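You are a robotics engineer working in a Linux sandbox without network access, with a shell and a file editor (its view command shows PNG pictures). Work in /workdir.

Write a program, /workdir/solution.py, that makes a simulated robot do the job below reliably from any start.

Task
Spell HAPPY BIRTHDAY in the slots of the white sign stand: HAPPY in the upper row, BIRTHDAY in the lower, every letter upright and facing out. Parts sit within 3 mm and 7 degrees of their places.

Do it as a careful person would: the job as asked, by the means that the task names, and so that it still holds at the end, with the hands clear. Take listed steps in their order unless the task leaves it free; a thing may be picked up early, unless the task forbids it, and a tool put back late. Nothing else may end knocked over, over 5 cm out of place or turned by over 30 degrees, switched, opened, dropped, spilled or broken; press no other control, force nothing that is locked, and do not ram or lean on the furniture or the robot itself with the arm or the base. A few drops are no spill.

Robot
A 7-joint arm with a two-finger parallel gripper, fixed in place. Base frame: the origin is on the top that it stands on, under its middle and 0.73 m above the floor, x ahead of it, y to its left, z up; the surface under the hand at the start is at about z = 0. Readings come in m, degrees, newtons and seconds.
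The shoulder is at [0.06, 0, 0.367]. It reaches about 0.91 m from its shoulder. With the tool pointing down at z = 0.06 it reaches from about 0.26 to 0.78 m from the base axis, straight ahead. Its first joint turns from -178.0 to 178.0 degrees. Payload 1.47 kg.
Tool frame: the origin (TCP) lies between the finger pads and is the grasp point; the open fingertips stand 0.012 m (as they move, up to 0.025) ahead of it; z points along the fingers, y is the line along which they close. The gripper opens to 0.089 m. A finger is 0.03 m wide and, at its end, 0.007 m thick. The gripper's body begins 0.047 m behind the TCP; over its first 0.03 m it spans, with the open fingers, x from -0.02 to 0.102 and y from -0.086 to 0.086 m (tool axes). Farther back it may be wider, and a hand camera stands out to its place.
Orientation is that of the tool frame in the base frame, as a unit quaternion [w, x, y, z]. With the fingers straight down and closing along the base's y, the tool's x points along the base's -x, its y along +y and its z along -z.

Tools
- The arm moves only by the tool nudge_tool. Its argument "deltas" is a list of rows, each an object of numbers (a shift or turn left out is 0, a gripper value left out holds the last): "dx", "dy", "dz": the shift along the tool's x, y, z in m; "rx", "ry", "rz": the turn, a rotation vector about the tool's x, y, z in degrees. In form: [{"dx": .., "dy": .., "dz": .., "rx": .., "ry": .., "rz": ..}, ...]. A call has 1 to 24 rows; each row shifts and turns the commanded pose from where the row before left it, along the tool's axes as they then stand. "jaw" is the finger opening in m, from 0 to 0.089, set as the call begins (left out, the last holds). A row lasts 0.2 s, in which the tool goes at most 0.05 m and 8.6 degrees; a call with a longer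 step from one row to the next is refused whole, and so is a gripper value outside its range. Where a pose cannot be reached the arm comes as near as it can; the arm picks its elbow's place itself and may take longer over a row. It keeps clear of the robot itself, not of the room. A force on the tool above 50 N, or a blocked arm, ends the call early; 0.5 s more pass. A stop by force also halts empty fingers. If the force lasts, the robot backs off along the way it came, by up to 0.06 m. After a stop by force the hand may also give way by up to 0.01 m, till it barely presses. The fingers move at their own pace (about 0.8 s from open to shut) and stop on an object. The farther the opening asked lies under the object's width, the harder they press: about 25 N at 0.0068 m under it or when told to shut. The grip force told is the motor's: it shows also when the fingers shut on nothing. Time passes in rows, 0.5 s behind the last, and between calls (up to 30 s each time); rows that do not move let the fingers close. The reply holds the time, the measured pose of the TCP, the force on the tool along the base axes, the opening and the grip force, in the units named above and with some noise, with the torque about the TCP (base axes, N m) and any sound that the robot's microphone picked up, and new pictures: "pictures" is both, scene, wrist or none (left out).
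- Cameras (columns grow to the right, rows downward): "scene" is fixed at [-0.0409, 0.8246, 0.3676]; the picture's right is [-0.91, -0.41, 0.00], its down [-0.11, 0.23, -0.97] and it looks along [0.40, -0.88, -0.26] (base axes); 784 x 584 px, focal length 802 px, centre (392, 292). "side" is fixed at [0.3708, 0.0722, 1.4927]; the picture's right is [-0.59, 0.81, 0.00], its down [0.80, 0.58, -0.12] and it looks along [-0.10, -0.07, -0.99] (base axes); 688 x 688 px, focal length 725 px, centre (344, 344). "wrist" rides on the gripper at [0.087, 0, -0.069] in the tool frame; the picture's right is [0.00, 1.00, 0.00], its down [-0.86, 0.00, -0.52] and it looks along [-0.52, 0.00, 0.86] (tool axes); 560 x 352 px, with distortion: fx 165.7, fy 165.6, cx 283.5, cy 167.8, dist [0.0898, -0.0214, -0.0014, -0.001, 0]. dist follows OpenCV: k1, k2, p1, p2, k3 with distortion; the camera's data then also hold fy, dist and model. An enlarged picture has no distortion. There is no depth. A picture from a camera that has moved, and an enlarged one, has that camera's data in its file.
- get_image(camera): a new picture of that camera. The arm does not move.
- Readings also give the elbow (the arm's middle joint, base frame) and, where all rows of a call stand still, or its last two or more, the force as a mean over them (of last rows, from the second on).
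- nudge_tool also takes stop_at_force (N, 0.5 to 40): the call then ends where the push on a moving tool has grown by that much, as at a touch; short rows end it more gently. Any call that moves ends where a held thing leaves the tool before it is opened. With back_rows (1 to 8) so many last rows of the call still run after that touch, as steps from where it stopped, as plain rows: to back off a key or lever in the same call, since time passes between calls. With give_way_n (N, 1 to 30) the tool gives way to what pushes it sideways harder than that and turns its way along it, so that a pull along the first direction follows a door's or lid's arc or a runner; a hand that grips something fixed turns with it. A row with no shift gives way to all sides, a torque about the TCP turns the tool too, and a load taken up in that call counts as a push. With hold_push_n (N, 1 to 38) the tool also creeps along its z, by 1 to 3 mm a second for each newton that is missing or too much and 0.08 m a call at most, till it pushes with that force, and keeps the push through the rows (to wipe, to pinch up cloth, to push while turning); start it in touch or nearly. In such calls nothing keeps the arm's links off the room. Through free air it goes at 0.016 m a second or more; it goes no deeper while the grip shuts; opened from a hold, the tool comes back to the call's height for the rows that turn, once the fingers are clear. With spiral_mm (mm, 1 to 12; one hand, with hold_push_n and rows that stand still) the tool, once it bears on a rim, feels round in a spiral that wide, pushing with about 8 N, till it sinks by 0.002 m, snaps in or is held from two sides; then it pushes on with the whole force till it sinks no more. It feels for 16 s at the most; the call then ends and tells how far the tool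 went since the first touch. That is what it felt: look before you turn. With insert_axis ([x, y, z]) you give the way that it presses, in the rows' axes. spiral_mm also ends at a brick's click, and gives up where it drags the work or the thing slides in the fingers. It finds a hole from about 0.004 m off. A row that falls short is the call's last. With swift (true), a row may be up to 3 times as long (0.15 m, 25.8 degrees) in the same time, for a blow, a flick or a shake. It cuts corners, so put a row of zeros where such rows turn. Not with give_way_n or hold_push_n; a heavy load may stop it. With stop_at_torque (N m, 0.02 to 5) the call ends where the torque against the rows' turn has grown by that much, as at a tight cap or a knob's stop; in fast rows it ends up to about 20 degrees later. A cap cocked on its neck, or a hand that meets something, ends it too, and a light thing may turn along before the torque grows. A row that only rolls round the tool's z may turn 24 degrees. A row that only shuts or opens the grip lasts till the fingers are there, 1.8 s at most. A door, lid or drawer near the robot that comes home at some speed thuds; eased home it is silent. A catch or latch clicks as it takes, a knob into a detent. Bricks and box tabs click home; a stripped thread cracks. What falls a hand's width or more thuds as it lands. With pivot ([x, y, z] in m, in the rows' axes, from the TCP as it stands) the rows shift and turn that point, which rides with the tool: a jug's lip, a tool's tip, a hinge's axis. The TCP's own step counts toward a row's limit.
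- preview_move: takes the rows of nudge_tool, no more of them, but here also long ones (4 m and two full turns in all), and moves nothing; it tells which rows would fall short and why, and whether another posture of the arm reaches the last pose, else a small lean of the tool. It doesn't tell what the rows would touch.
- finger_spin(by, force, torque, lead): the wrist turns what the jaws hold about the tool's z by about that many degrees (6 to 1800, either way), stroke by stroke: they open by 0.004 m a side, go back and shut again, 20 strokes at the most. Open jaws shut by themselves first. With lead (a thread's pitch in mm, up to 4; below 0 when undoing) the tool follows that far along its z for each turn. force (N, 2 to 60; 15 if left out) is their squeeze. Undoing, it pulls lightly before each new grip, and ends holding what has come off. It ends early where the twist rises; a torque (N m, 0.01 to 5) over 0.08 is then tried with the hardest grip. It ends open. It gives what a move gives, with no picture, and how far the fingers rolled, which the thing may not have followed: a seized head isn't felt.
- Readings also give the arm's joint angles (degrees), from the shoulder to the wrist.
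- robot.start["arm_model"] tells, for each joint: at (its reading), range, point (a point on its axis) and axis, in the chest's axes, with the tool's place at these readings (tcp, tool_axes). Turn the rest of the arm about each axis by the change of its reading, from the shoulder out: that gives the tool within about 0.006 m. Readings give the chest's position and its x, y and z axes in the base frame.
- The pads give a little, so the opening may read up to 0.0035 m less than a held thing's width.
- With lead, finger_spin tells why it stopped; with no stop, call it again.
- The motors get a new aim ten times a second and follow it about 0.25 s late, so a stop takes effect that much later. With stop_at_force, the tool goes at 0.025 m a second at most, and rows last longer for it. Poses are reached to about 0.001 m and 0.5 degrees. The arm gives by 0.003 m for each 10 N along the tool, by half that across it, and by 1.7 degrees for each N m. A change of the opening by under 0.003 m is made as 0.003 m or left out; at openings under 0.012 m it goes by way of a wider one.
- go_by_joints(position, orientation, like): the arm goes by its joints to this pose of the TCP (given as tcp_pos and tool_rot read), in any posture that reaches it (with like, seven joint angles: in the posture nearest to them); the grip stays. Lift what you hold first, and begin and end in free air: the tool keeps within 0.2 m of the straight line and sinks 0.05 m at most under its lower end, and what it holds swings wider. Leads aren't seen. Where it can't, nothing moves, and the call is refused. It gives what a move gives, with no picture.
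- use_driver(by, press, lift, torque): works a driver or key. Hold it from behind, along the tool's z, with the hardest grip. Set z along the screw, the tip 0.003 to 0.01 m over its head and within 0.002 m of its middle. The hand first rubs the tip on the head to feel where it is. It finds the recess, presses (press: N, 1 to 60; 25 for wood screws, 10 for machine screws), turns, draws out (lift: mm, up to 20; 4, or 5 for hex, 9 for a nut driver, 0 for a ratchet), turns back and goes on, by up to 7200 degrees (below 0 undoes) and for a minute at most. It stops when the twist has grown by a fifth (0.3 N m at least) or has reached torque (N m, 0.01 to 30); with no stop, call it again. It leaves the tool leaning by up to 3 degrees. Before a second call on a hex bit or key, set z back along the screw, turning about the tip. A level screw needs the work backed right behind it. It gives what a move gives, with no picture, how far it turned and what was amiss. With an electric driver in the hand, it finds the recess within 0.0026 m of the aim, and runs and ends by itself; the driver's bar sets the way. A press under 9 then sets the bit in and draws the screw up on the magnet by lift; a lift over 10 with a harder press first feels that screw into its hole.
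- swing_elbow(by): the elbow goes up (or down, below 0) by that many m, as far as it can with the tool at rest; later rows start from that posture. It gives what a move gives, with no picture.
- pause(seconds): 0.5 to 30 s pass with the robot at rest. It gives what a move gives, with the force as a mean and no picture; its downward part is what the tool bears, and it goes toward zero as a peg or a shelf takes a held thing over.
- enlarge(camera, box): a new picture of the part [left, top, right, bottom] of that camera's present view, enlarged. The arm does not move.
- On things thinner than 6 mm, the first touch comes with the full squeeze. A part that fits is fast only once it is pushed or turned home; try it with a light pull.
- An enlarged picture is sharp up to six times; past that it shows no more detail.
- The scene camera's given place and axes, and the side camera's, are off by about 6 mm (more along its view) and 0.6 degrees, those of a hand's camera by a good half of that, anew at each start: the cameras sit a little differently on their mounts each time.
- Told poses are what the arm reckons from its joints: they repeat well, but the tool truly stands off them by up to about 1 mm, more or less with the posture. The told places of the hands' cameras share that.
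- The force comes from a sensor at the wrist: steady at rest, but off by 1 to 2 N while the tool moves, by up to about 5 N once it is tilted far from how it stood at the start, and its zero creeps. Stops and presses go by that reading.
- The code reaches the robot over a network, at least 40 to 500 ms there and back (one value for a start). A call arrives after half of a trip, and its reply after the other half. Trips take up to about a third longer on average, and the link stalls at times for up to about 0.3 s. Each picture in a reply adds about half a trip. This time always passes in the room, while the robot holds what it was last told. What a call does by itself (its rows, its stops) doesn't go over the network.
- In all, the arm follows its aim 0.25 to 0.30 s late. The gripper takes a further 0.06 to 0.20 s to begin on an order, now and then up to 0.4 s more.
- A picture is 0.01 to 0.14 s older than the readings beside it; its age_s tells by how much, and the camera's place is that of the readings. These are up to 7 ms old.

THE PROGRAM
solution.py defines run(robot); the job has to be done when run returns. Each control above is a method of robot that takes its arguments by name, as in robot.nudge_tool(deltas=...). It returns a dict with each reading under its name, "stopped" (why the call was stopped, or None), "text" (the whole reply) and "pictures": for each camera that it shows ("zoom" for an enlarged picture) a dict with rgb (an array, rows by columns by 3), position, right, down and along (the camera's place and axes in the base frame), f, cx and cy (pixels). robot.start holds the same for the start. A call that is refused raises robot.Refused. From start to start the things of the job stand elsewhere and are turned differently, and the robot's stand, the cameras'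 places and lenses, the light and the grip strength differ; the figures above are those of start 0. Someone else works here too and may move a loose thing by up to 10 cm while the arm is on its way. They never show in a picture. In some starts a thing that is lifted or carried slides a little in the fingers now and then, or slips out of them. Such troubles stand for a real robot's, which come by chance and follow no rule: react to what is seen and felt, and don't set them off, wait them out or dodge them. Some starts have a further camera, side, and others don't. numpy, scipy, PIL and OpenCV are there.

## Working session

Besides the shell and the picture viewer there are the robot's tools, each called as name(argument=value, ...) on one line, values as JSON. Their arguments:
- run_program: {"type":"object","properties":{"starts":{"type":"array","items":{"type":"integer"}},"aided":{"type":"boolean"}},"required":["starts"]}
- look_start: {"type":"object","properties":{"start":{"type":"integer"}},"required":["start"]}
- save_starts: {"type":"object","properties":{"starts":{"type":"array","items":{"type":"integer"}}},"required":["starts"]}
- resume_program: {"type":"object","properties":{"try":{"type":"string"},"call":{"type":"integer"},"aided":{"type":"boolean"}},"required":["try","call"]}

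Start 0 reads:
time_s: 0.0
tcp_pos: [0.5036, -0.1291, 0.262]
tool_rot: [0.0, 0.0, 1.0, 0.0]
ft_force: [0.0, 0.0, 0.0]
torque: [0.0, 0.0, 0.0]
grip_width: 0.0887
grip_force: 0.0
joint angles: [6.3, 3.2, -22.7, 124.7, 1.6, 52.3, 162.6]
elbow: [0.1261, -0.0129, 0.657]
chest position: [-0.0, -0.0001, 0.3669]
chest axes: [[1.0, 0.0, 0.0], [0.0, 1.0, 0.0], [0.0, 0.0, 1.0]]
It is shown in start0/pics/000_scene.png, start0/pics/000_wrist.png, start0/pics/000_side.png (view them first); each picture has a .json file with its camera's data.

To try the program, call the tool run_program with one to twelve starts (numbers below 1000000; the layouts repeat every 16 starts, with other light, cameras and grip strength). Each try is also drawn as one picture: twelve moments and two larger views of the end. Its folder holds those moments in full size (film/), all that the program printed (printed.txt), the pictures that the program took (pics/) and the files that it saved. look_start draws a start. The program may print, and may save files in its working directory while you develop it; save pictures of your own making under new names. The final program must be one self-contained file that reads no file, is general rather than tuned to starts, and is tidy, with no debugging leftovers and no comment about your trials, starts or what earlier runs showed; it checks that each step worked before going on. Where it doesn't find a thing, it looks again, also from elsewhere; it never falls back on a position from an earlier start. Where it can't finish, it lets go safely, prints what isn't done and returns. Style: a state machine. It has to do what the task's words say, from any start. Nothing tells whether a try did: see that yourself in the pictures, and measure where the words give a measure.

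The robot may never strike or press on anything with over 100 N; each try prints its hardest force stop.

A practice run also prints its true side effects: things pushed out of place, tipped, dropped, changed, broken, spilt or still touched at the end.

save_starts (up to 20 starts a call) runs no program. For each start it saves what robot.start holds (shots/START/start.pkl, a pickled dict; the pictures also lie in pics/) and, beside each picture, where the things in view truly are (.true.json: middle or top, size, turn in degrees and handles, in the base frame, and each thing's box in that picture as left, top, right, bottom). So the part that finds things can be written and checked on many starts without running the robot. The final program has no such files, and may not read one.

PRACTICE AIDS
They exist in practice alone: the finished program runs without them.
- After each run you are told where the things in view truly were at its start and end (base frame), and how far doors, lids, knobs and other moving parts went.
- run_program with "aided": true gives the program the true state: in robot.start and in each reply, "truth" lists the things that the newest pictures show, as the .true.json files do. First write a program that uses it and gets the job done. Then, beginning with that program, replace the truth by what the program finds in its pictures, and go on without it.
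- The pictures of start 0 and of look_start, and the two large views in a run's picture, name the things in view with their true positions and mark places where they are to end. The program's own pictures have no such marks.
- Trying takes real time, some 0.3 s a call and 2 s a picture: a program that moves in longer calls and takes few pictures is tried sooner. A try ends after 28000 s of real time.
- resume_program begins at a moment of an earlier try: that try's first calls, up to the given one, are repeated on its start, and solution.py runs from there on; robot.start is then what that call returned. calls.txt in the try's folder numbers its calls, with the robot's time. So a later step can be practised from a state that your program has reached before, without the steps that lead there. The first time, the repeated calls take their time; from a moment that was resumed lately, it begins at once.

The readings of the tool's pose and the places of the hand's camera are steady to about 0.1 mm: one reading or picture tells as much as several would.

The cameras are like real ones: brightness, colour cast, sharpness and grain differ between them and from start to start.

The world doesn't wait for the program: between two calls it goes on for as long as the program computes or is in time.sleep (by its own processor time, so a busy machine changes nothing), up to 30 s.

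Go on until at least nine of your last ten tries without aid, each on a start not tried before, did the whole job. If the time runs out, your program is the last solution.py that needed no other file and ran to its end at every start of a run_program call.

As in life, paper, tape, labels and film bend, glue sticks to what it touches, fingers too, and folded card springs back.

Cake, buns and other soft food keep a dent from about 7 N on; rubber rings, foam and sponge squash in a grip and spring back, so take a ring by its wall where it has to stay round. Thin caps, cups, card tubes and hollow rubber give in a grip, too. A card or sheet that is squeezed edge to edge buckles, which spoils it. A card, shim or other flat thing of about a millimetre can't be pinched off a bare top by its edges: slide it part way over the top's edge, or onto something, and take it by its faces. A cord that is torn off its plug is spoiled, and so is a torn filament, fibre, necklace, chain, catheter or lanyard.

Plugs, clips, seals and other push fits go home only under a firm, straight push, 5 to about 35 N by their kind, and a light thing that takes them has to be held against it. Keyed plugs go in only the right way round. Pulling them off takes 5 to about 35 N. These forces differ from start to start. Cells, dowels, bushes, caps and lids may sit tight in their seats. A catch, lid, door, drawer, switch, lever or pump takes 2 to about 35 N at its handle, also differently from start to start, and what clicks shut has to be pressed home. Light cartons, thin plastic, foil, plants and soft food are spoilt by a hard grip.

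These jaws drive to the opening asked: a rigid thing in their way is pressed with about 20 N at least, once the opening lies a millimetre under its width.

```bash
cd /workdir; ls -laR . | head -50; cat start0/pics/*.json; nproc; free -g; python3 -c "import cv2, scipy, numpy; print(cv2.__version__, scipy.__version__, numpy.__version__)"; python3 --version; pip list 2>/dev/null
```

```text
.:
total 16
drwxr-xr-x  4 agent agent 4096 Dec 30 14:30 .
drwxr-xr-x 22 root  root  4096 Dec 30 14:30 ..
drwxr-xr-x  2 agent agent 4096 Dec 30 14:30 pics
drwxr-xr-x  3 agent agent 4096 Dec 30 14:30 start0

./pics:
total 8
drwxr-xr-x 2 agent agent 4096 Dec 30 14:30 .
drwxr-xr-x 4 agent agent 4096 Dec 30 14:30 ..

./start0:
total 12
drwxr-xr-x 3 agent agent 4096 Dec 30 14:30 .
drwxr-xr-x 4 agent agent 4096 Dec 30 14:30 ..
drwxr-xr-x 2 agent agent 4096 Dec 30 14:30 pics

./start0/pics:
total 1836
drwxr-xr-x 2 agent agent   4096 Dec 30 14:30 .
drwxr-xr-x 3 agent agent   4096 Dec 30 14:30 ..
-rw-r--r-- 1 agent agent    198 Jan  1  1970 000_scene.json
-rw-r--r-- 1 agent agent 718687 Jan  1  1970 000_scene.png
-rw-r--r-- 1 agent agent    197 Jan  1  1970 000_side.json
-rw-r--r-- 1 agent agent 826833 Jan  1  1970 000_side.png
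-rw-r--r-- 1 agent agent    274 Jan  1  1970 000_wrist.json
-rw-r--r-- 1 agent agent 309373 Jan  1  1970 000_wrist.png
{"position": [-0.0409, 0.8246, 0.3676], "right": [-0.9116, -0.4112, 0.0], "down": [-0.1055, 0.234, -0.9665], "along": [0.3974, -0.881, -0.2567], "f": 802.3, "cx": 392.0, "cy": 292.0, "age_s": 0.054}{"position": [0.3708, 0.0722, 1.4927], "right": [-0.5857, 0.8105, 0.0], "down": [0.8044, 0.5812, -0.1229], "along": [-0.0996, -0.072, -0.9924], "f": 725.1, "cx": 344.0, "cy": 344.0, "age_s": 0.035}{"position": [0.4172, -0.1282, 0.3316], "right": [0.0016, 1.0, 0.002], "down": [0.8563, -0.0024, 0.5165], "along": [0.5165, 0.0009, -0.8563], "f": 165.7, "cx": 283.5, "cy": 167.8, "fy": 165.6, "dist": [0.0898, -0.0214, -0.0014, -0.001, 0], "model": "radial", "age_s": 0.043}2
               total        used        free      shared  buff/cache   available
Mem:               3           0           3           0           0           3
Swap:              0           0           0
4.12.0 1.16.1 2.3.5
Python 3.13.15
```

View /workdir/start0/pics/000_scene.png

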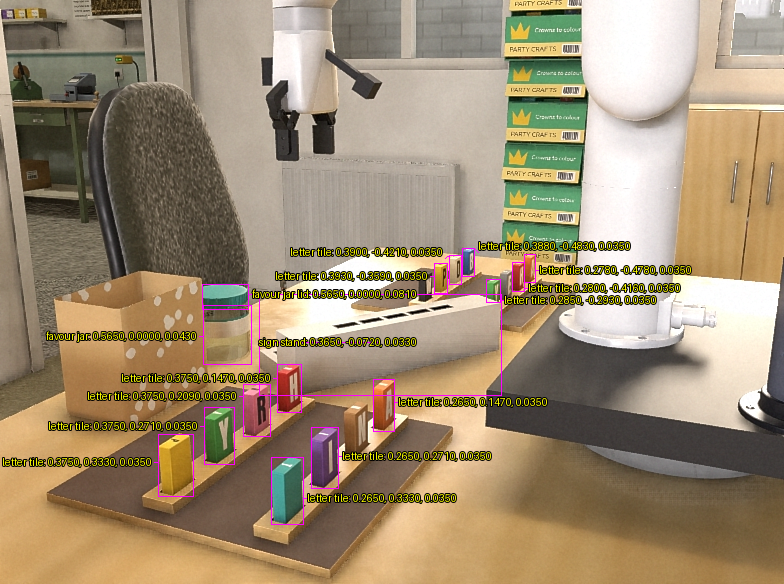

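View /workdir/start0/pics/000_wrist.png

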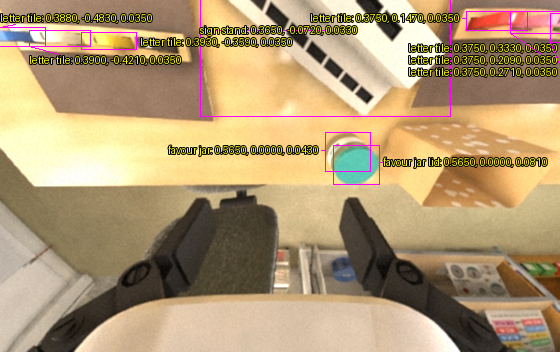

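View /workdir/start0/pics/000_side.png

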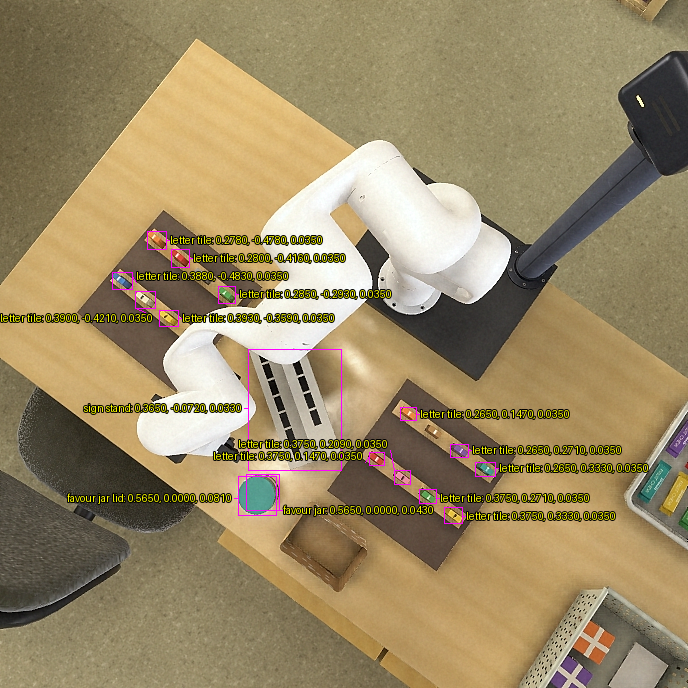

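save_starts(starts=[0,1,2,3,4,5,6,7,8,9,10,11,12,13,14,15])

```text
shots/0: start.pkl, pics/000_scene.true.json, pics/000_wrist.true.json, pics/000_side.true.json
shots/1: start.pkl, pics/000_scene.true.json, pics/000_wrist.true.json, pics/000_side.true.json
shots/2: start.pkl, pics/000_scene.true.json, pics/000_wrist.true.json, pics/000_side.true.json
shots/3: start.pkl, pics/000_scene.true.json, pics/000_wrist.true.json, pics/000_side.true.json
shots/4: start.pkl, pics/000_scene.true.json, pics/000_wrist.true.json, pics/000_side.true.json
shots/5: start.pkl, pics/000_scene.true.json, pics/000_wrist.true.json, pics/000_side.true.json
shots/6: start.pkl, pics/000_scene.true.json, pics/000_wrist.true.json, pics/000_side.true.json
shots/7: start.pkl, pics/000_scene.true.json, pics/000_wrist.true.json, pics/000_side.true.json
shots/8: start.pkl, pics/000_scene.true.json, pics/000_wrist.true.json, pics/000_side.true.json
shots/9: start.pkl, pics/000_scene.true.json, pics/000_wrist.true.json, pics/000_side.true.json
shots/10: start.pkl, pics/000_scene.true.json, pics/000_wrist.true.json, pics/000_side.true.json
shots/11: start.pkl, pics/000_scene.true.json, pics/000_wrist.true.json, pics/000_side.true.json
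shots/12: start.pkl, pics/000_scene.true.json, pics/000_wrist.true.json, pics/000_side.true.json
shots/13: start.pkl, pics/000_scene.true.json, pics/000_wrist.true.json, pics/000_side.true.json
shots/14: start.pkl, pics/000_scene.true.json, pics/000_wrist.true.json, pics/000_side.true.json
shots/15: start.pkl, pics/000_scene.true.json, pics/000_wrist.true.json, pics/000_side.true.json
```

```bash
cd /workdir; ls shots/0 shots/0/pics; cat shots/0/pics/000_side.true.json; echo; python3 -c "
import pickle
s=pickle.load(open('shots/0/start.pkl','rb'))
for k,v in s.items():
    if k=='pictures':
        for c,p in v.items(): print(c,{a:(b if a!='rgb' else b.shape) for a,b in p.items()})
    else: print(k,v)
"
```

```text
shots/0:
pics
start.pkl

shots/0/pics:
000_scene.json
000_scene.png
000_scene.true.json
000_side.json
000_side.png
000_side.true.json
000_wrist.json
000_wrist.png
000_wrist.true.json
{"time_s": 0.0, "things": [{"name": "sign stand", "centre": [0.365, -0.072, 0.033], "size": [0.3, 0.108, 0.066], "yaw": 56.0, "tilt": 0, "foot_top_z": [0.0, 0.066], "box": [248, 349, 341, 470]}, {"name": "letter tile", "centre": [0.28, -0.416, 0.035], "size": [0.028, 0.012, 0.052], "yaw": -92.0, "tilt": 0, "foot_top_z": [0.009, 0.061], "box": [171, 249, 189, 267]}, {"name": "letter tile", "centre": [0.265, 0.147, 0.035], "size": [0.028, 0.012, 0.052], "yaw": -90.0, "tilt": 0, "foot_top_z": [0.009, 0.061], "box": [400, 407, 416, 420]}, {"name": "letter tile", "centre": [0.375, 0.333, 0.035], "size": [0.028, 0.012, 0.052], "yaw": 90.0, "tilt": 0, "foot_top_z": [0.009, 0.061], "box": [444, 507, 462, 523]}, {"name": "letter tile", "centre": [0.393, -0.359, 0.035], "size": [0.028, 0.012, 0.052], "yaw": -92.0, "tilt": 0, "foot_top_z": [0.009, 0.061], "box": [159, 310, 178, 326]}, {"name":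 "letter tile", "centre": [0.285, -0.293, 0.035], "size": [0.028, 0.012, 0.052], "yaw": -92.0, "tilt": 0, "foot_top_z": [0.009, 0.061], "box": [218, 286, 235, 303]}, {"name": "letter tile", "centre": [0.388, -0.483, 0.035], "size": [0.028, 0.012, 0.052], "yaw": -92.0, "tilt": 0, "foot_top_z": [0.009, 0.061], "box": [112, 272, 132, 289]}, {"name": "letter tile", "centre": [0.265, 0.271, 0.035], "size": [0.028, 0.012, 0.052], "yaw": -90.0, "tilt": 0, "foot_top_z": [0.009, 0.061], "box": [450, 444, 468, 457]}, {"name": "letter tile", "centre": [0.375, 0.209, 0.035], "size": [0.028, 0.012, 0.052], "yaw": -90.0, "tilt": 0, "foot_top_z": [0.009, 0.061], "box": [394, 470, 410, 484]}, {"name": "letter tile", "centre": [0.265, 0.333, 0.035], "size": [0.028, 0.012, 0.052], "yaw": 90.0, "tilt": 0, "foot_top_z": [0.009, 0.061], "box": [475, 462, 495, 476]}, {"name": "letter tile", "centre": [0.375, 0.147, 0.035], "size": [0.028, 0.012, 0.052], "yaw": -90.0, "tilt": 0, "foot_top_z": [0.009, 0.061], "box": [369, 452, 384, 465]}, {"name": "letter tile", "centre": [0.39, -0.421, 0.035], "size": [0.028, 0.012, 0.052], "yaw": -92.0, "tilt": 0, "foot_top_z": [0.009, 0.061], "box": [135, 291, 155, 308]}, {"name": "letter tile", "centre": [0.278, -0.478, 0.035], "size": [0.028, 0.012, 0.052], "yaw": -92.0, "tilt": 0, "foot_top_z": [0.009, 0.061], "box": [147, 231, 166, 249]}, {"name": "letter tile", "centre": [0.375, 0.271, 0.035], "size": [0.028, 0.012, 0.052], "yaw": -90.0, "tilt": 0, "foot_top_z": [0.009, 0.061], "box": [419, 489, 436, 503]}, {"name": "favour jar lid", "centre": [0.565, 0.0, 0.081], "size": [0.071, 0.071, 0.014], "yaw": 90.0, "tilt": 0, "foot_top_z": [0.074, 0.088], "box": [238, 476, 276, 515]}, {"name": "favour jar", "centre": [0.565, 0.0, 0.043], "size": [0.072, 0.071,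 0.085], "yaw": 90.0, "tilt": 0, "foot_top_z": [0.0, 0.085], "box": [246, 474, 279, 510]}]}
stopped None
text time_s: 0.0
tcp_pos: [0.5036, -0.1291, 0.262]
tool_rot: [0.0, 0.0, 1.0, 0.0]
ft_force: [0.0, 0.0, 0.0]
torque: [0.0, 0.0, 0.0]
grip_width: 0.0887
grip_force: 0.0
joint angles: [6.3, 3.2, -22.7, 124.7, 1.6, 52.3, 162.6]
elbow: [0.1261, -0.0129, 0.657]
chest position: [-0.0, -0.0001, 0.3669]
chest axes: [[1.0, 0.0, 0.0], [0.0, 1.0, 0.0], [0.0, 0.0, 1.0]]
time_s 0.0
tcp_pos [0.5036, -0.1291, 0.262]
tool_rot [0.0, 0.0, 1.0, 0.0]
ft_force [0.0, 0.0, 0.0]
torque [0.0, 0.0, 0.0]
grip_width 0.0887
grip_force 0.0
joint angles [6.3, 3.2, -22.7, 124.7, 1.6, 52.3, 162.6]
elbow [0.1261, -0.0129, 0.657]
chest position [-0.0, -0.0001, 0.3669]
chest axes [[1.0, 0.0, 0.0], [0.0, 1.0, 0.0], [0.0, 0.0, 1.0]]
scene {'position': array([-0.0409,  0.8246,  0.3676]), 'right': array([-0.9116, -0.4112,  0.    ]), 'down': array([-0.1055,  0.234 , -0.9665]), 'along': array([ 0.3974, -0.881 , -0.2567]), 'f': 802.3, 'cx': 392.0, 'cy': 292.0, 'age_s': 0.054, 'rgb': (584, 784, 3)}
wrist {'position': array([ 0.4172, -0.1282,  0.3316]), 'right': array([0.0016, 1.    , 0.002 ]), 'down': array([ 0.8563, -0.0024,  0.5165]), 'along': array([ 0.5165,  0.0009, -0.8563]), 'f': 165.7, 'cx': 283.5, 'cy': 167.8, 'fy': 165.6, 'dist': array([ 0.0898, -0.0214, -0.0014, -0.001 ,  0.    ]), 'model': 'radial', 'age_s': 0.043, 'rgb': (352, 560, 3)}
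side {'position': array([0.3708, 0.0722, 1.4927]), 'right': array([-0.5857,  0.8105,  0.    ]), 'down': array([ 0.8044,  0.5812, -0.1229]), 'along': array([-0.0996, -0.072 , -0.9924]), 'f': 725.1, 'cx': 344.0, 'cy': 344.0, 'age_s': 0.035, 'rgb': (688, 688, 3)}
arm_model {'at': [6.25, 3.18, -22.72, 124.73, 1.57, 52.32, 162.64], 'range': [[-175.0, 175.0], [-116.0, 118.0], [-175.0, 175.0], [-3.0, 181.0], [-175.0, 175.0], [-95.0, 178.0], [-175.0, 175.0]], 'point': [[0.06, 0.0, 0.0], [0.06, 0.0, 0.0], [0.0762, 0.0018, 0.2926], [0.1264, -0.0131, 0.2899], [0.431, -0.1063, 0.142], [0.431, -0.1063, 0.142], [0.5036, -0.129, 0.045]], 'axis': [[0.0, 0.0, 1.0], [-0.1089, 0.9941, 0.0], [0.0552, 0.006, 0.9985], [0.2828, 0.9589, -0.0214], [0.7556, -0.2365, -0.6109], [0.299, 0.9543, 0.0003], [0.0005, 0.0002, -1.0]], 'slides': [False, False, False, False, False, False, False], 'tcp': [0.5037, -0.1289, -0.1048], 'tool_axes': [[-1.0, 0.0007, -0.0005], [0.0007, 1.0, 0.0002], [0.0005, 0.0002, -1.0]]}
```

```bash
cd /workdir; cat > summ.py <<'E'
import json,pickle,glob
for s in range(16):
    T={}
    for f in glob.glob(f'shots/{s}/pics/*.true.json'):
        for t in json.load(open(f))['things']:
            T[(t['name'],tuple(t['centre']))]=t
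    st=pickle.load(open(f'shots/{s}/start.pkl','rb'))
    print('==',s,st['tcp_pos'],st['tool_rot'],st['chest position'],list(st['pictures']),[ (p['rgb'].shape,p['f'],p['position'].round(2).tolist()) for p in st['pictures'].values()])
    tiles=[t for t in T.values() if t['name']=='letter tile']
    for t in T.values():
        if t['name']!='letter tile': print('  ',t['name'],t['centre'],t['size'],t['yaw'])
    print('  ',len(tiles),set(tuple(t['size']) for t in tiles), set(tuple(t['foot_top_z']) for t in tiles), set(t['tilt'] for t in tiles))
    print('  ',[(t['centre'][0],t['centre'][1],t['yaw']) for t in sorted(tiles,key=lambda t:t['centre'][1])])
E
python3 summ.py
```

```text
== 0 [0.5036, -0.1291, 0.262] [0.0, 0.0, 1.0, 0.0] [-0.0, -0.0001, 0.3669] ['scene', 'wrist', 'side'] [((584, 784, 3), 802.3, [-0.04, 0.82, 0.37]), ((352, 560, 3), 165.7, [0.42, -0.13, 0.33]), ((688, 688, 3), 725.1, [0.37, 0.07, 1.49])]
   sign stand [0.365, -0.072, 0.033] [0.3, 0.108, 0.066] 56.0
   favour jar lid [0.565, 0.0, 0.081] [0.071, 0.071, 0.014] 90.0
   favour jar [0.565, 0.0, 0.043] [0.072, 0.071, 0.085] 90.0
   13 {(0.028, 0.012, 0.052)} {(0.009, 0.061)} {0}
   [(0.388, -0.483, -92.0), (0.278, -0.478, -92.0), (0.39, -0.421, -92.0), (0.28, -0.416, -92.0), (0.393, -0.359, -92.0), (0.285, -0.293, -92.0), (0.265, 0.147, -90.0), (0.375, 0.147, -90.0), (0.375, 0.209, -90.0), (0.265, 0.271, -90.0), (0.375, 0.271, -90.0), (0.375, 0.333, 90.0), (0.265, 0.333, 90.0)]
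== 1 [0.2768, -0.2919, 0.2844] [0.0, 0.0, 1.0, 0.0] [-0.0001, 0.0001, 0.3669] ['scene', 'wrist', 'side'] [((584, 784, 3), 648.1, [1.06, 0.5, 0.57]), ((352, 560, 3), 165.7, [0.19, -0.29, 0.35]), ((688, 688, 3), 938.8, [0.62, 0.16, 1.48])]
   sign stand [0.433, 0.049, 0.033] [0.3, 0.108, 0.066] -58.0
   spare letter [0.331, -0.204, 0.035] [0.028, 0.012, 0.052] -118.0
   spare letter [0.205, -0.206, 0.035] [0.028, 0.012, 0.052] -118.0
   13 {(0.028, 0.012, 0.052)} {(0.009, 0.061)} {0}
   [(0.242, -0.367, -118.0), (0.146, -0.315, -118.0), (0.272, -0.313, -118.0), (0.175, -0.261, -118.0), (0.302, -0.258, -118.0), (0.234, -0.152, -118.0), (0.625, 0.093, -136.0), (0.669, 0.137, -136.0), (0.548, 0.172, -136.0), (0.713, 0.18, -136.0), (0.758, 0.223, 44.0), (0.637, 0.259, -136.0), (0.681, 0.302, 44.0)]
== 2 [0.2691, -0.3337, 0.3178] [0.0, 0.0, 1.0, 0.0] [-0.0001, 0.0, 0.3669] ['scene', 'wrist', 'side'] [((584, 784, 3), 741.7, [0.96, -0.63, 0.47]), ((352, 560, 3), 165.7, [0.18, -0.33, 0.39]), ((688, 688, 3), 588.7, [0.45, -0.28, 1.1])]
   sign stand [0.311, -0.068, 0.033] [0.3, 0.108, 0.066] -8.0
   spare letter [0.274, -0.4, 0.035] [0.028, 0.012, 0.052] -91.0
   spare letter [0.386, -0.34, 0.035] [0.028, 0.012, 0.052] -91.0
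   13 {(0.028, 0.012, 0.052)} {(0.009, 0.061)} {0}
   [(0.382, -0.526, -91.0), (0.272, -0.524, -91.0), (0.383, -0.464, -91.0), (0.273, -0.462, -91.0), (0.384, -0.402, -91.0), (0.276, -0.338, -91.0), (0.284, 0.08, -82.0), (0.393, 0.095, -82.0), (0.384, 0.157, -82.0), (0.267, 0.203, -82.0), (0.376, 0.218, -82.0), (0.259, 0.265, 98.0), (0.368, 0.28, 98.0)]
== 3 [0.4766, -0.2416, 0.2754] [0.0, 0.001, 1.0, 0.0] [-0.0001, 0.0002, 0.3672] ['scene', 'wrist', 'side'] [((584, 784, 3), 753.6, [0.99, -0.71, 0.43]), ((352, 560, 3), 165.7, [0.39, -0.24, 0.34]), ((688, 688, 3), 730.0, [0.45, -0.12, 1.5])]
   sign stand [0.291, -0.173, 0.033] [0.3, 0.108, 0.066] -89.0
   favour jar lid [0.565, -0.1, 0.081] [0.071, 0.071, 0.014] 90.0
   favour jar [0.565, -0.1, 0.043] [0.072, 0.071, 0.085] 90.0
   13 {(0.028, 0.012, 0.052)} {(0.009, 0.061)} {0}
   [(0.375, -0.573, -90.0), (0.265, -0.573, -90.0), (0.265, -0.511, -90.0), (0.375, -0.511, -90.0), (0.375, -0.449, -90.0), (0.265, -0.387, -90.0), (0.265, 0.047, -90.0), (0.375, 0.047, -90.0), (0.375, 0.109, -90.0), (0.265, 0.171, -90.0), (0.375, 0.171, -90.0), (0.375, 0.233, 90.0), (0.265, 0.233, 90.0)]
== 4 [0.3026, -0.2223, 0.2708] [0.0, 0.0, 1.0, 0.0] [-0.0001, -0.0002, 0.3669] ['scene', 'wrist', 'side'] [((584, 784, 3), 578.1, [1.05, 0.23, 0.56]), ((352, 560, 3), 165.7, [0.22, -0.22, 0.34]), ((688, 688, 3), 489.8, [0.53, 0.01, 1.11])]
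   sign stand [0.219, -0.168, 0.033] [0.3, 0.108, 0.066] -94.0
   spare letter [0.421, -0.392, 0.035] [0.028, 0.012, 0.052] -91.0
   spare letter [0.31, -0.453, 0.035] [0.028, 0.012, 0.052] -91.0
   13 {(0.028, 0.012, 0.052)} {(0.009, 0.061)} {0}
   [(0.419, -0.578, -91.0), (0.309, -0.577, -91.0), (0.42, -0.516, -91.0), (0.31, -0.515, -91.0), (0.42, -0.454, -91.0), (0.311, -0.391, -91.0), (0.265, 0.047, -90.0), (0.375, 0.047, -90.0), (0.375, 0.109, -90.0), (0.265, 0.171, -90.0), (0.375, 0.171, -90.0), (0.375, 0.233, 90.0), (0.265, 0.233, 90.0)]
== 5 [0.4141, 0.1016, 0.3178] [-0.001, -0.001, 1.0, 0.001] [0.0001, -0.0, 0.367] ['scene', 'wrist', 'side'] [((584, 784, 3), 750.9, [0.15, 1.16, 0.4]), ((352, 560, 3), 165.7, [0.33, 0.1, 0.39]), ((688, 688, 3), 551.2, [0.01, 0.43, 1.13])]
   sign stand [0.224, 0.289, 0.033] [0.3, 0.108, 0.066] -90.0
   spare letter [0.427, 0.051, 0.035] [0.028, 0.012, 0.052] -99.0
   spare letter [0.309, 0.008, 0.035] [0.028, 0.012, 0.052] -99.0
   13 {(0.028, 0.012, 0.052)} {(0.009, 0.061)} {0}
   [(0.397, -0.132, -99.0), (0.288, -0.114, -99.0), (0.407, -0.071, -99.0), (0.299, -0.053, -99.0), (0.417, -0.01, -99.0), (0.319, 0.069, -99.0), (0.265, 0.497, -90.0), (0.375, 0.497, -90.0), (0.375, 0.559, -90.0), (0.265, 0.621, -90.0), (0.375, 0.621, -90.0), (0.375, 0.683, 90.0), (0.265, 0.683, 90.0)]
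== 6 [0.3613, 0.1512, 0.3472] [0.0, 0.0, 1.0, 0.0] [0.0001, -0.0001, 0.3668] ['scene', 'wrist', 'side'] [((584, 784, 3), 585.8, [1.07, 0.12, 0.52]), ((352, 560, 3), 165.7, [0.27, 0.15, 0.42]), ((688, 688, 3), 727.9, [0.17, 0.29, 1.44])]
   sign stand [0.331, -0.068, 0.033] [0.3, 0.108, 0.066] -95.0
   spare letter [0.27, 0.209, 0.035] [0.028, 0.012, 0.052] -91.0
   left letter board [0.351, 0.239, 0.01] [0.27, 0.28, 0.019] -91.0
   13 {(0.028, 0.012, 0.052)} {(0.009, 0.061)} {0}
   [(0.284, -0.472, -88.0), (0.394, -0.469, -88.0), (0.282, -0.41, -88.0), (0.392, -0.407, -88.0), (0.391, -0.345, -88.0), (0.279, -0.286, -88.0), (0.379, 0.146, -91.0), (0.269, 0.147, -91.0), (0.38, 0.208, -91.0), (0.381, 0.27, -91.0), (0.271, 0.271, -91.0), (0.382, 0.332, 89.0), (0.272, 0.333, 89.0)]
== 7 [0.46, 0.0495, 0.2938] [0.0, 0.001, 1.0, 0.0] [0.0, 0.0, 0.3668] ['scene', 'wrist', 'side'] [((584, 784, 3), 667.1, [0.23, -1.07, 0.54]), ((352, 560, 3), 165.7, [0.37, 0.05, 0.36]), ((688, 688, 3), 845.9, [-0.03, -0.01, 1.48])]
   sign stand [0.239, -0.223, 0.033] [0.3, 0.108, 0.066] -95.0Traceback (most recent call last):
  File "/workdir/summ.py", line 11, in <module>
    if t['name']!='letter tile': print('  ',t['name'],t['centre'],t['size'],t['yaw'])
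                                                                  ~^^^^^^^^
KeyError: 'size'
```

```bash
cd /workdir; mkdir -p v; cat > mont.py <<'E'
import cv2,numpy as np,sys
def mont(ims,cols,w=None,h=None):
    h=h or max(i.shape[0] for i in ims); w=w or max(i.shape[1] for i in ims)
    rows=(len(ims)+cols-1)//cols
    M=np.zeros((rows*h,cols*w,3),np.uint8)
    for k,i in enumerate(ims):
        if i.ndim==2: i=cv2.cvtColor(i,cv2.COLOR_GRAY2BGR)
        s=min(h/i.shape[0],w/i.shape[1])
        if s!=1: i=cv2.resize(i,None,fx=s,fy=s,interpolation=cv2.INTER_AREA if s<1 else cv2.INTER_CUBIC)
        i=i[:h,:w]
        r,c=divmod(k,cols); M[r*h:r*h+i.shape[0],c*w:c*w+i.shape[1]]=i
    return M
if __name__=='__main__':
    cv2.imwrite(sys.argv[1],mont([cv2.imread(f) for f in sys.argv[3:]],int(sys.argv[2])))
E
python3 -c "
from mont import *
for c in ['scene','side']:
  for k in range(2):
    cv2.imwrite(f'v/{c}{k}.png',mont([cv2.imread(f'shots/{s}/pics/000_{c}.png') for s in range(8*k,8*k+8)],4 if c=='side' else 3,*((500,500) if c=='side' else (660,490))))
"
```

```text
(no output)
```

```bash
cd /workdir; sed -i "s/t\['size'\],t\['yaw'\])$/t.get('size'),t.get('yaw'))/" summ.py; python3 summ.py | sed -n '/== 7/,$p'
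```

```text
== 7 [0.46, 0.0495, 0.2938] [0.0, 0.001, 1.0, 0.0] [0.0, 0.0, 0.3668] ['scene', 'wrist', 'side'] [((584, 784, 3), 667.1, [0.23, -1.07, 0.54]), ((352, 560, 3), 165.7, [0.37, 0.05, 0.36]), ((688, 688, 3), 845.9, [-0.03, -0.01, 1.48])]
   sign stand [0.239, -0.223, 0.033] [0.3, 0.108, 0.066] -95.0
   kraft party bag [0.565, 0.01, 0.059] None None
   left letter board [0.371, 0.093, 0.01] [0.27, 0.28, 0.019] -90.0
   13 {(0.028, 0.012, 0.052)} {(0.009, 0.061)} {0}
   [(0.27, -0.638, -88.0), (0.38, -0.634, -88.0), (0.268, -0.576, -88.0), (0.378, -0.572, -88.0), (0.375, -0.51, -88.0), (0.263, -0.452, -88.0), (0.291, 0.0, -90.0), (0.401, 0.0, -90.0), (0.401, 0.062, -90.0), (0.291, 0.124, -90.0), (0.401, 0.124, -90.0), (0.401, 0.186, 90.0), (0.291, 0.186, 90.0)]
== 8 [0.4094, 0.299, 0.2895] [0.001, 0.0, 1.0, 0.0] [0.0001, 0.0001, 0.367] ['scene', 'wrist', 'side'] [((584, 784, 3), 793.8, [-0.07, 1.11, 0.5]), ((352, 560, 3), 165.7, [0.32, 0.3, 0.36]), ((688, 688, 3), 622.4, [0.3, 0.15, 1.2])]
   sign stand [0.214, 0.275, 0.033] [0.3, 0.108, 0.066] -93.0
   favour jar lid [0.565, 0.35, 0.081] [0.071, 0.071, 0.014] 90.0
   favour jar [0.565, 0.35, 0.043] [0.072, 0.071, 0.085] 90.0
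   13 {(0.028, 0.012, 0.052)} {(0.009, 0.061)} {0}
   [(0.404, -0.132, -91.0), (0.294, -0.13, -91.0), (0.405, -0.07, -91.0), (0.295, -0.068, -91.0), (0.406, -0.008, -91.0), (0.298, 0.056, -91.0), (0.29, 0.506, -89.0), (0.399, 0.508, -89.0), (0.398, 0.57, -89.0), (0.286, 0.63, -89.0), (0.396, 0.632, -89.0), (0.285, 0.692, 91.0), (0.395, 0.694, 91.0)]
== 9 [0.4744, 0.0126, 0.3161] [0.001, 0.001, 1.0, 0.0] [0.0, -0.0001, 0.367] ['scene', 'wrist', 'side'] [((584, 784, 3), 802.3, [0.89, -0.85, 0.45]), ((352, 560, 3), 165.7, [0.39, 0.01, 0.39]), ((688, 688, 3), 539.3, [0.38, 0.04, 1.16])]
   sign stand [0.378, -0.25, 0.033] [0.3, 0.108, 0.066] 9.0
   favour jar lid [0.565, -0.1, 0.081] [0.071, 0.071, 0.014] 90.0
   kraft party bag [0.566, 0.059, 0.059] None None
   13 {(0.028, 0.012, 0.052)} {(0.009, 0.061)} {0}
   [(0.375, -0.573, -90.0), (0.265, -0.573, -90.0), (0.265, -0.511, -90.0), (0.375, -0.511, -90.0), (0.375, -0.449, -90.0), (0.265, -0.387, -90.0), (0.411, 0.052, -93.0), (0.301, 0.058, -93.0), (0.414, 0.114, -93.0), (0.417, 0.176, -93.0), (0.308, 0.182, -93.0), (0.421, 0.238, 87.0), (0.311, 0.244, 87.0)]
== 10 [0.2491, -0.396, 0.3421] [0.0, -0.001, 1.0, 0.0] [0.0002, -0.0, 0.3669] ['scene', 'wrist', 'side'] [((584, 784, 3), 694.7, [0.79, 0.49, 0.55]), ((352, 560, 3), 165.7, [0.16, -0.4, 0.41]), ((688, 688, 3), 494.6, [0.37, -0.24, 1.17])]
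   sign stand [0.261, -0.3, 0.033] [0.3, 0.108, 0.066] -28.0
   spare letter [0.306, -0.568, 0.035] [0.028, 0.012, 0.052] -113.0
   spare letter [0.431, -0.553, 0.035] [0.028, 0.012, 0.052] -113.0
   13 {(0.028, 0.012, 0.052)} {(0.011, 0.063), (0.014, 0.067), (0.009, 0.061)} {0, 2}
   [(0.359, -0.725, -113.0), (0.258, -0.682, -113.0), (0.383, -0.668, -113.0), (0.282, -0.625, -113.0), (0.407, -0.611, -113.0), (0.33, -0.511, -113.0), (0.324, -0.112, -82.0), (0.433, -0.097, -82.0), (0.424, -0.036, -82.0), (0.307, 0.011, -82.0), (0.416, 0.026, -82.0), (0.299, 0.073, 98.0), (0.408, 0.087, 98.0)]
== 11 [0.275, 0.3274, 0.2928] [0.0, -0.001, 1.0, 0.0] [0.0001, -0.0, 0.3671] ['scene', 'wrist', 'side'] [((584, 784, 3), 777.4, [-0.03, 1.12, 0.43]), ((352, 560, 3), 165.7, [0.19, 0.33, 0.36]), ((688, 688, 3), 878.0, [0.44, -0.04, 1.5])]
   sign stand [0.214, 0.279, 0.033] [0.3, 0.108, 0.066] -86.0
   spare letter [0.265, 0.559, 0.035] [0.028, 0.012, 0.052] -90.0
   favour jar lid [0.565, 0.35, 0.081] [0.071, 0.071, 0.014] 90.0
   13 {(0.028, 0.012, 0.052)} {(0.009, 0.061)} {0}
   [(0.415, -0.126, -91.0), (0.305, -0.124, -91.0), (0.416, -0.064, -91.0), (0.306, -0.062, -91.0), (0.417, -0.002, -91.0), (0.309, 0.062, -91.0), (0.265, 0.497, -90.0), (0.375, 0.497, -90.0), (0.375, 0.559, -90.0), (0.265, 0.621, -90.0), (0.375, 0.621, -90.0), (0.375, 0.683, 90.0), (0.265, 0.683, 90.0)]
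== 12 [0.3098, -0.2508, 0.3069] [0.0, 0.0, 1.0, 0.0] [-0.0001, 0.0001, 0.3671] ['scene', 'wrist', 'side'] [((584, 784, 3), 577.4, [1.09, -0.1, 0.58]), ((352, 560, 3), 165.7, [0.22, -0.25, 0.38]), ((688, 688, 3), 498.4, [0.57, -0.16, 1.1])]
   sign stand [0.272, -0.223, 0.033] [0.3, 0.108, 0.066] -95.0
   favour jar lid [0.515, -0.15, 0.081] [0.071, 0.071, 0.014] 90.0
   spare letter [0.334, -0.445, 0.035] [0.028, 0.012, 0.052] -91.0
   13 {(0.028, 0.012, 0.052)} {(0.009, 0.061)} {0}
   [(0.331, -0.631, -91.0), (0.221, -0.63, -91.0), (0.332, -0.569, -91.0), (0.222, -0.568, -91.0), (0.333, -0.507, -91.0), (0.224, -0.444, -91.0), (0.245, -0.006, -89.0), (0.355, -0.004, -89.0), (0.354, 0.058, -89.0), (0.243, 0.118, -89.0), (0.353, 0.12, -89.0), (0.242, 0.18, 91.0), (0.351, 0.182, 91.0)]
== 13 [0.3297, -0.4198, 0.3075] [0.0, 0.0, 1.0, 0.0] [-0.0, -0.0, 0.367] ['scene', 'wrist', 'side'] [((584, 784, 3), 802.3, [1.18, 0.66, 0.58]), ((352, 560, 3), 165.7, [0.24, -0.42, 0.38]), ((688, 688, 3), 581.8, [0.34, -0.02, 1.14])]
   sign stand [0.246, -0.123, 0.033] [0.3, 0.108, 0.066] -87.0
   spare letter [0.325, -0.337, 0.035] [0.028, 0.012, 0.052] -90.0
   spare letter [0.215, -0.399, 0.035] [0.028, 0.012, 0.052] -90.0
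   13 {(0.028, 0.012, 0.052)} {(0.009, 0.061)} {0}
   [(0.325, -0.523, -90.0), (0.215, -0.523, -90.0), (0.215, -0.461, -90.0), (0.325, -0.461, -90.0), (0.325, -0.399, -90.0), (0.215, -0.337, -90.0), (0.245, 0.106, -88.0), (0.354, 0.11, -88.0), (0.352, 0.172, -88.0), (0.24, 0.23, -88.0), (0.35, 0.234, -88.0), (0.238, 0.292, 92.0), (0.348, 0.296, 92.0)]
== 14 [0.257, -0.3094, 0.3516] [-0.001, -0.002, 1.0, 0.002] [-0.0001, 0.0001, 0.3669] ['scene', 'wrist', 'side'] [((584, 784, 3), 802.3, [-0.07, -1.06, 0.43]), ((352, 560, 3), 165.7, [0.17, -0.31, 0.42]), ((688, 688, 3), 491.8, [0.3, -0.31, 1.16])]
   sign stand [0.285, -0.222, 0.033] [0.3, 0.108, 0.066] 21.0
   spare letter [0.312, -0.506, 0.035] [0.028, 0.012, 0.052] -100.0
   spare letter [0.431, -0.465, 0.035] [0.028, 0.012, 0.052] -100.0
   13 {(0.028, 0.012, 0.052)} {(0.009, 0.061)} {0}
   [(0.398, -0.648, -100.0), (0.29, -0.628, -100.0), (0.409, -0.587, -100.0), (0.301, -0.567, -100.0), (0.42, -0.526, -100.0), (0.323, -0.445, -100.0), (0.279, -0.015, -89.0), (0.389, -0.013, -89.0), (0.388, 0.049, -89.0), (0.277, 0.109, -89.0), (0.387, 0.111, -89.0), (0.276, 0.171, 91.0), (0.386, 0.173, 91.0)]
== 15 [0.3338, 0.3472, 0.2634] [0.0, 0.0, 1.0, 0.0] [-0.0, -0.0, 0.3669] ['scene', 'wrist', 'side'] [((584, 784, 3), 623.5, [1.09, -0.17, 0.55]), ((352, 560, 3), 165.7, [0.25, 0.35, 0.33]), ((688, 688, 3), 653.0, [0.39, -0.26, 1.06])]
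   sign stand [0.351, 0.078, 0.033] [0.3, 0.108, 0.066] 136.0
   spare letter [0.281, 0.349, 0.035] [0.028, 0.012, 0.052] -91.0
   left letter board [0.362, 0.378, 0.01] [0.27, 0.28, 0.019] -91.0
   13 {(0.028, 0.012, 0.052)} {(0.009, 0.061)} {0}
   [(0.396, -0.32, -91.0), (0.286, -0.318, -91.0), (0.397, -0.258, -91.0), (0.287, -0.256, -91.0), (0.398, -0.196, -91.0), (0.29, -0.132, -91.0), (0.39, 0.284, -91.0), (0.28, 0.287, -91.0), (0.391, 0.346, -91.0), (0.393, 0.408, -91.0), (0.283, 0.411, -91.0), (0.394, 0.47, 89.0), (0.284, 0.473, 89.0)]
```

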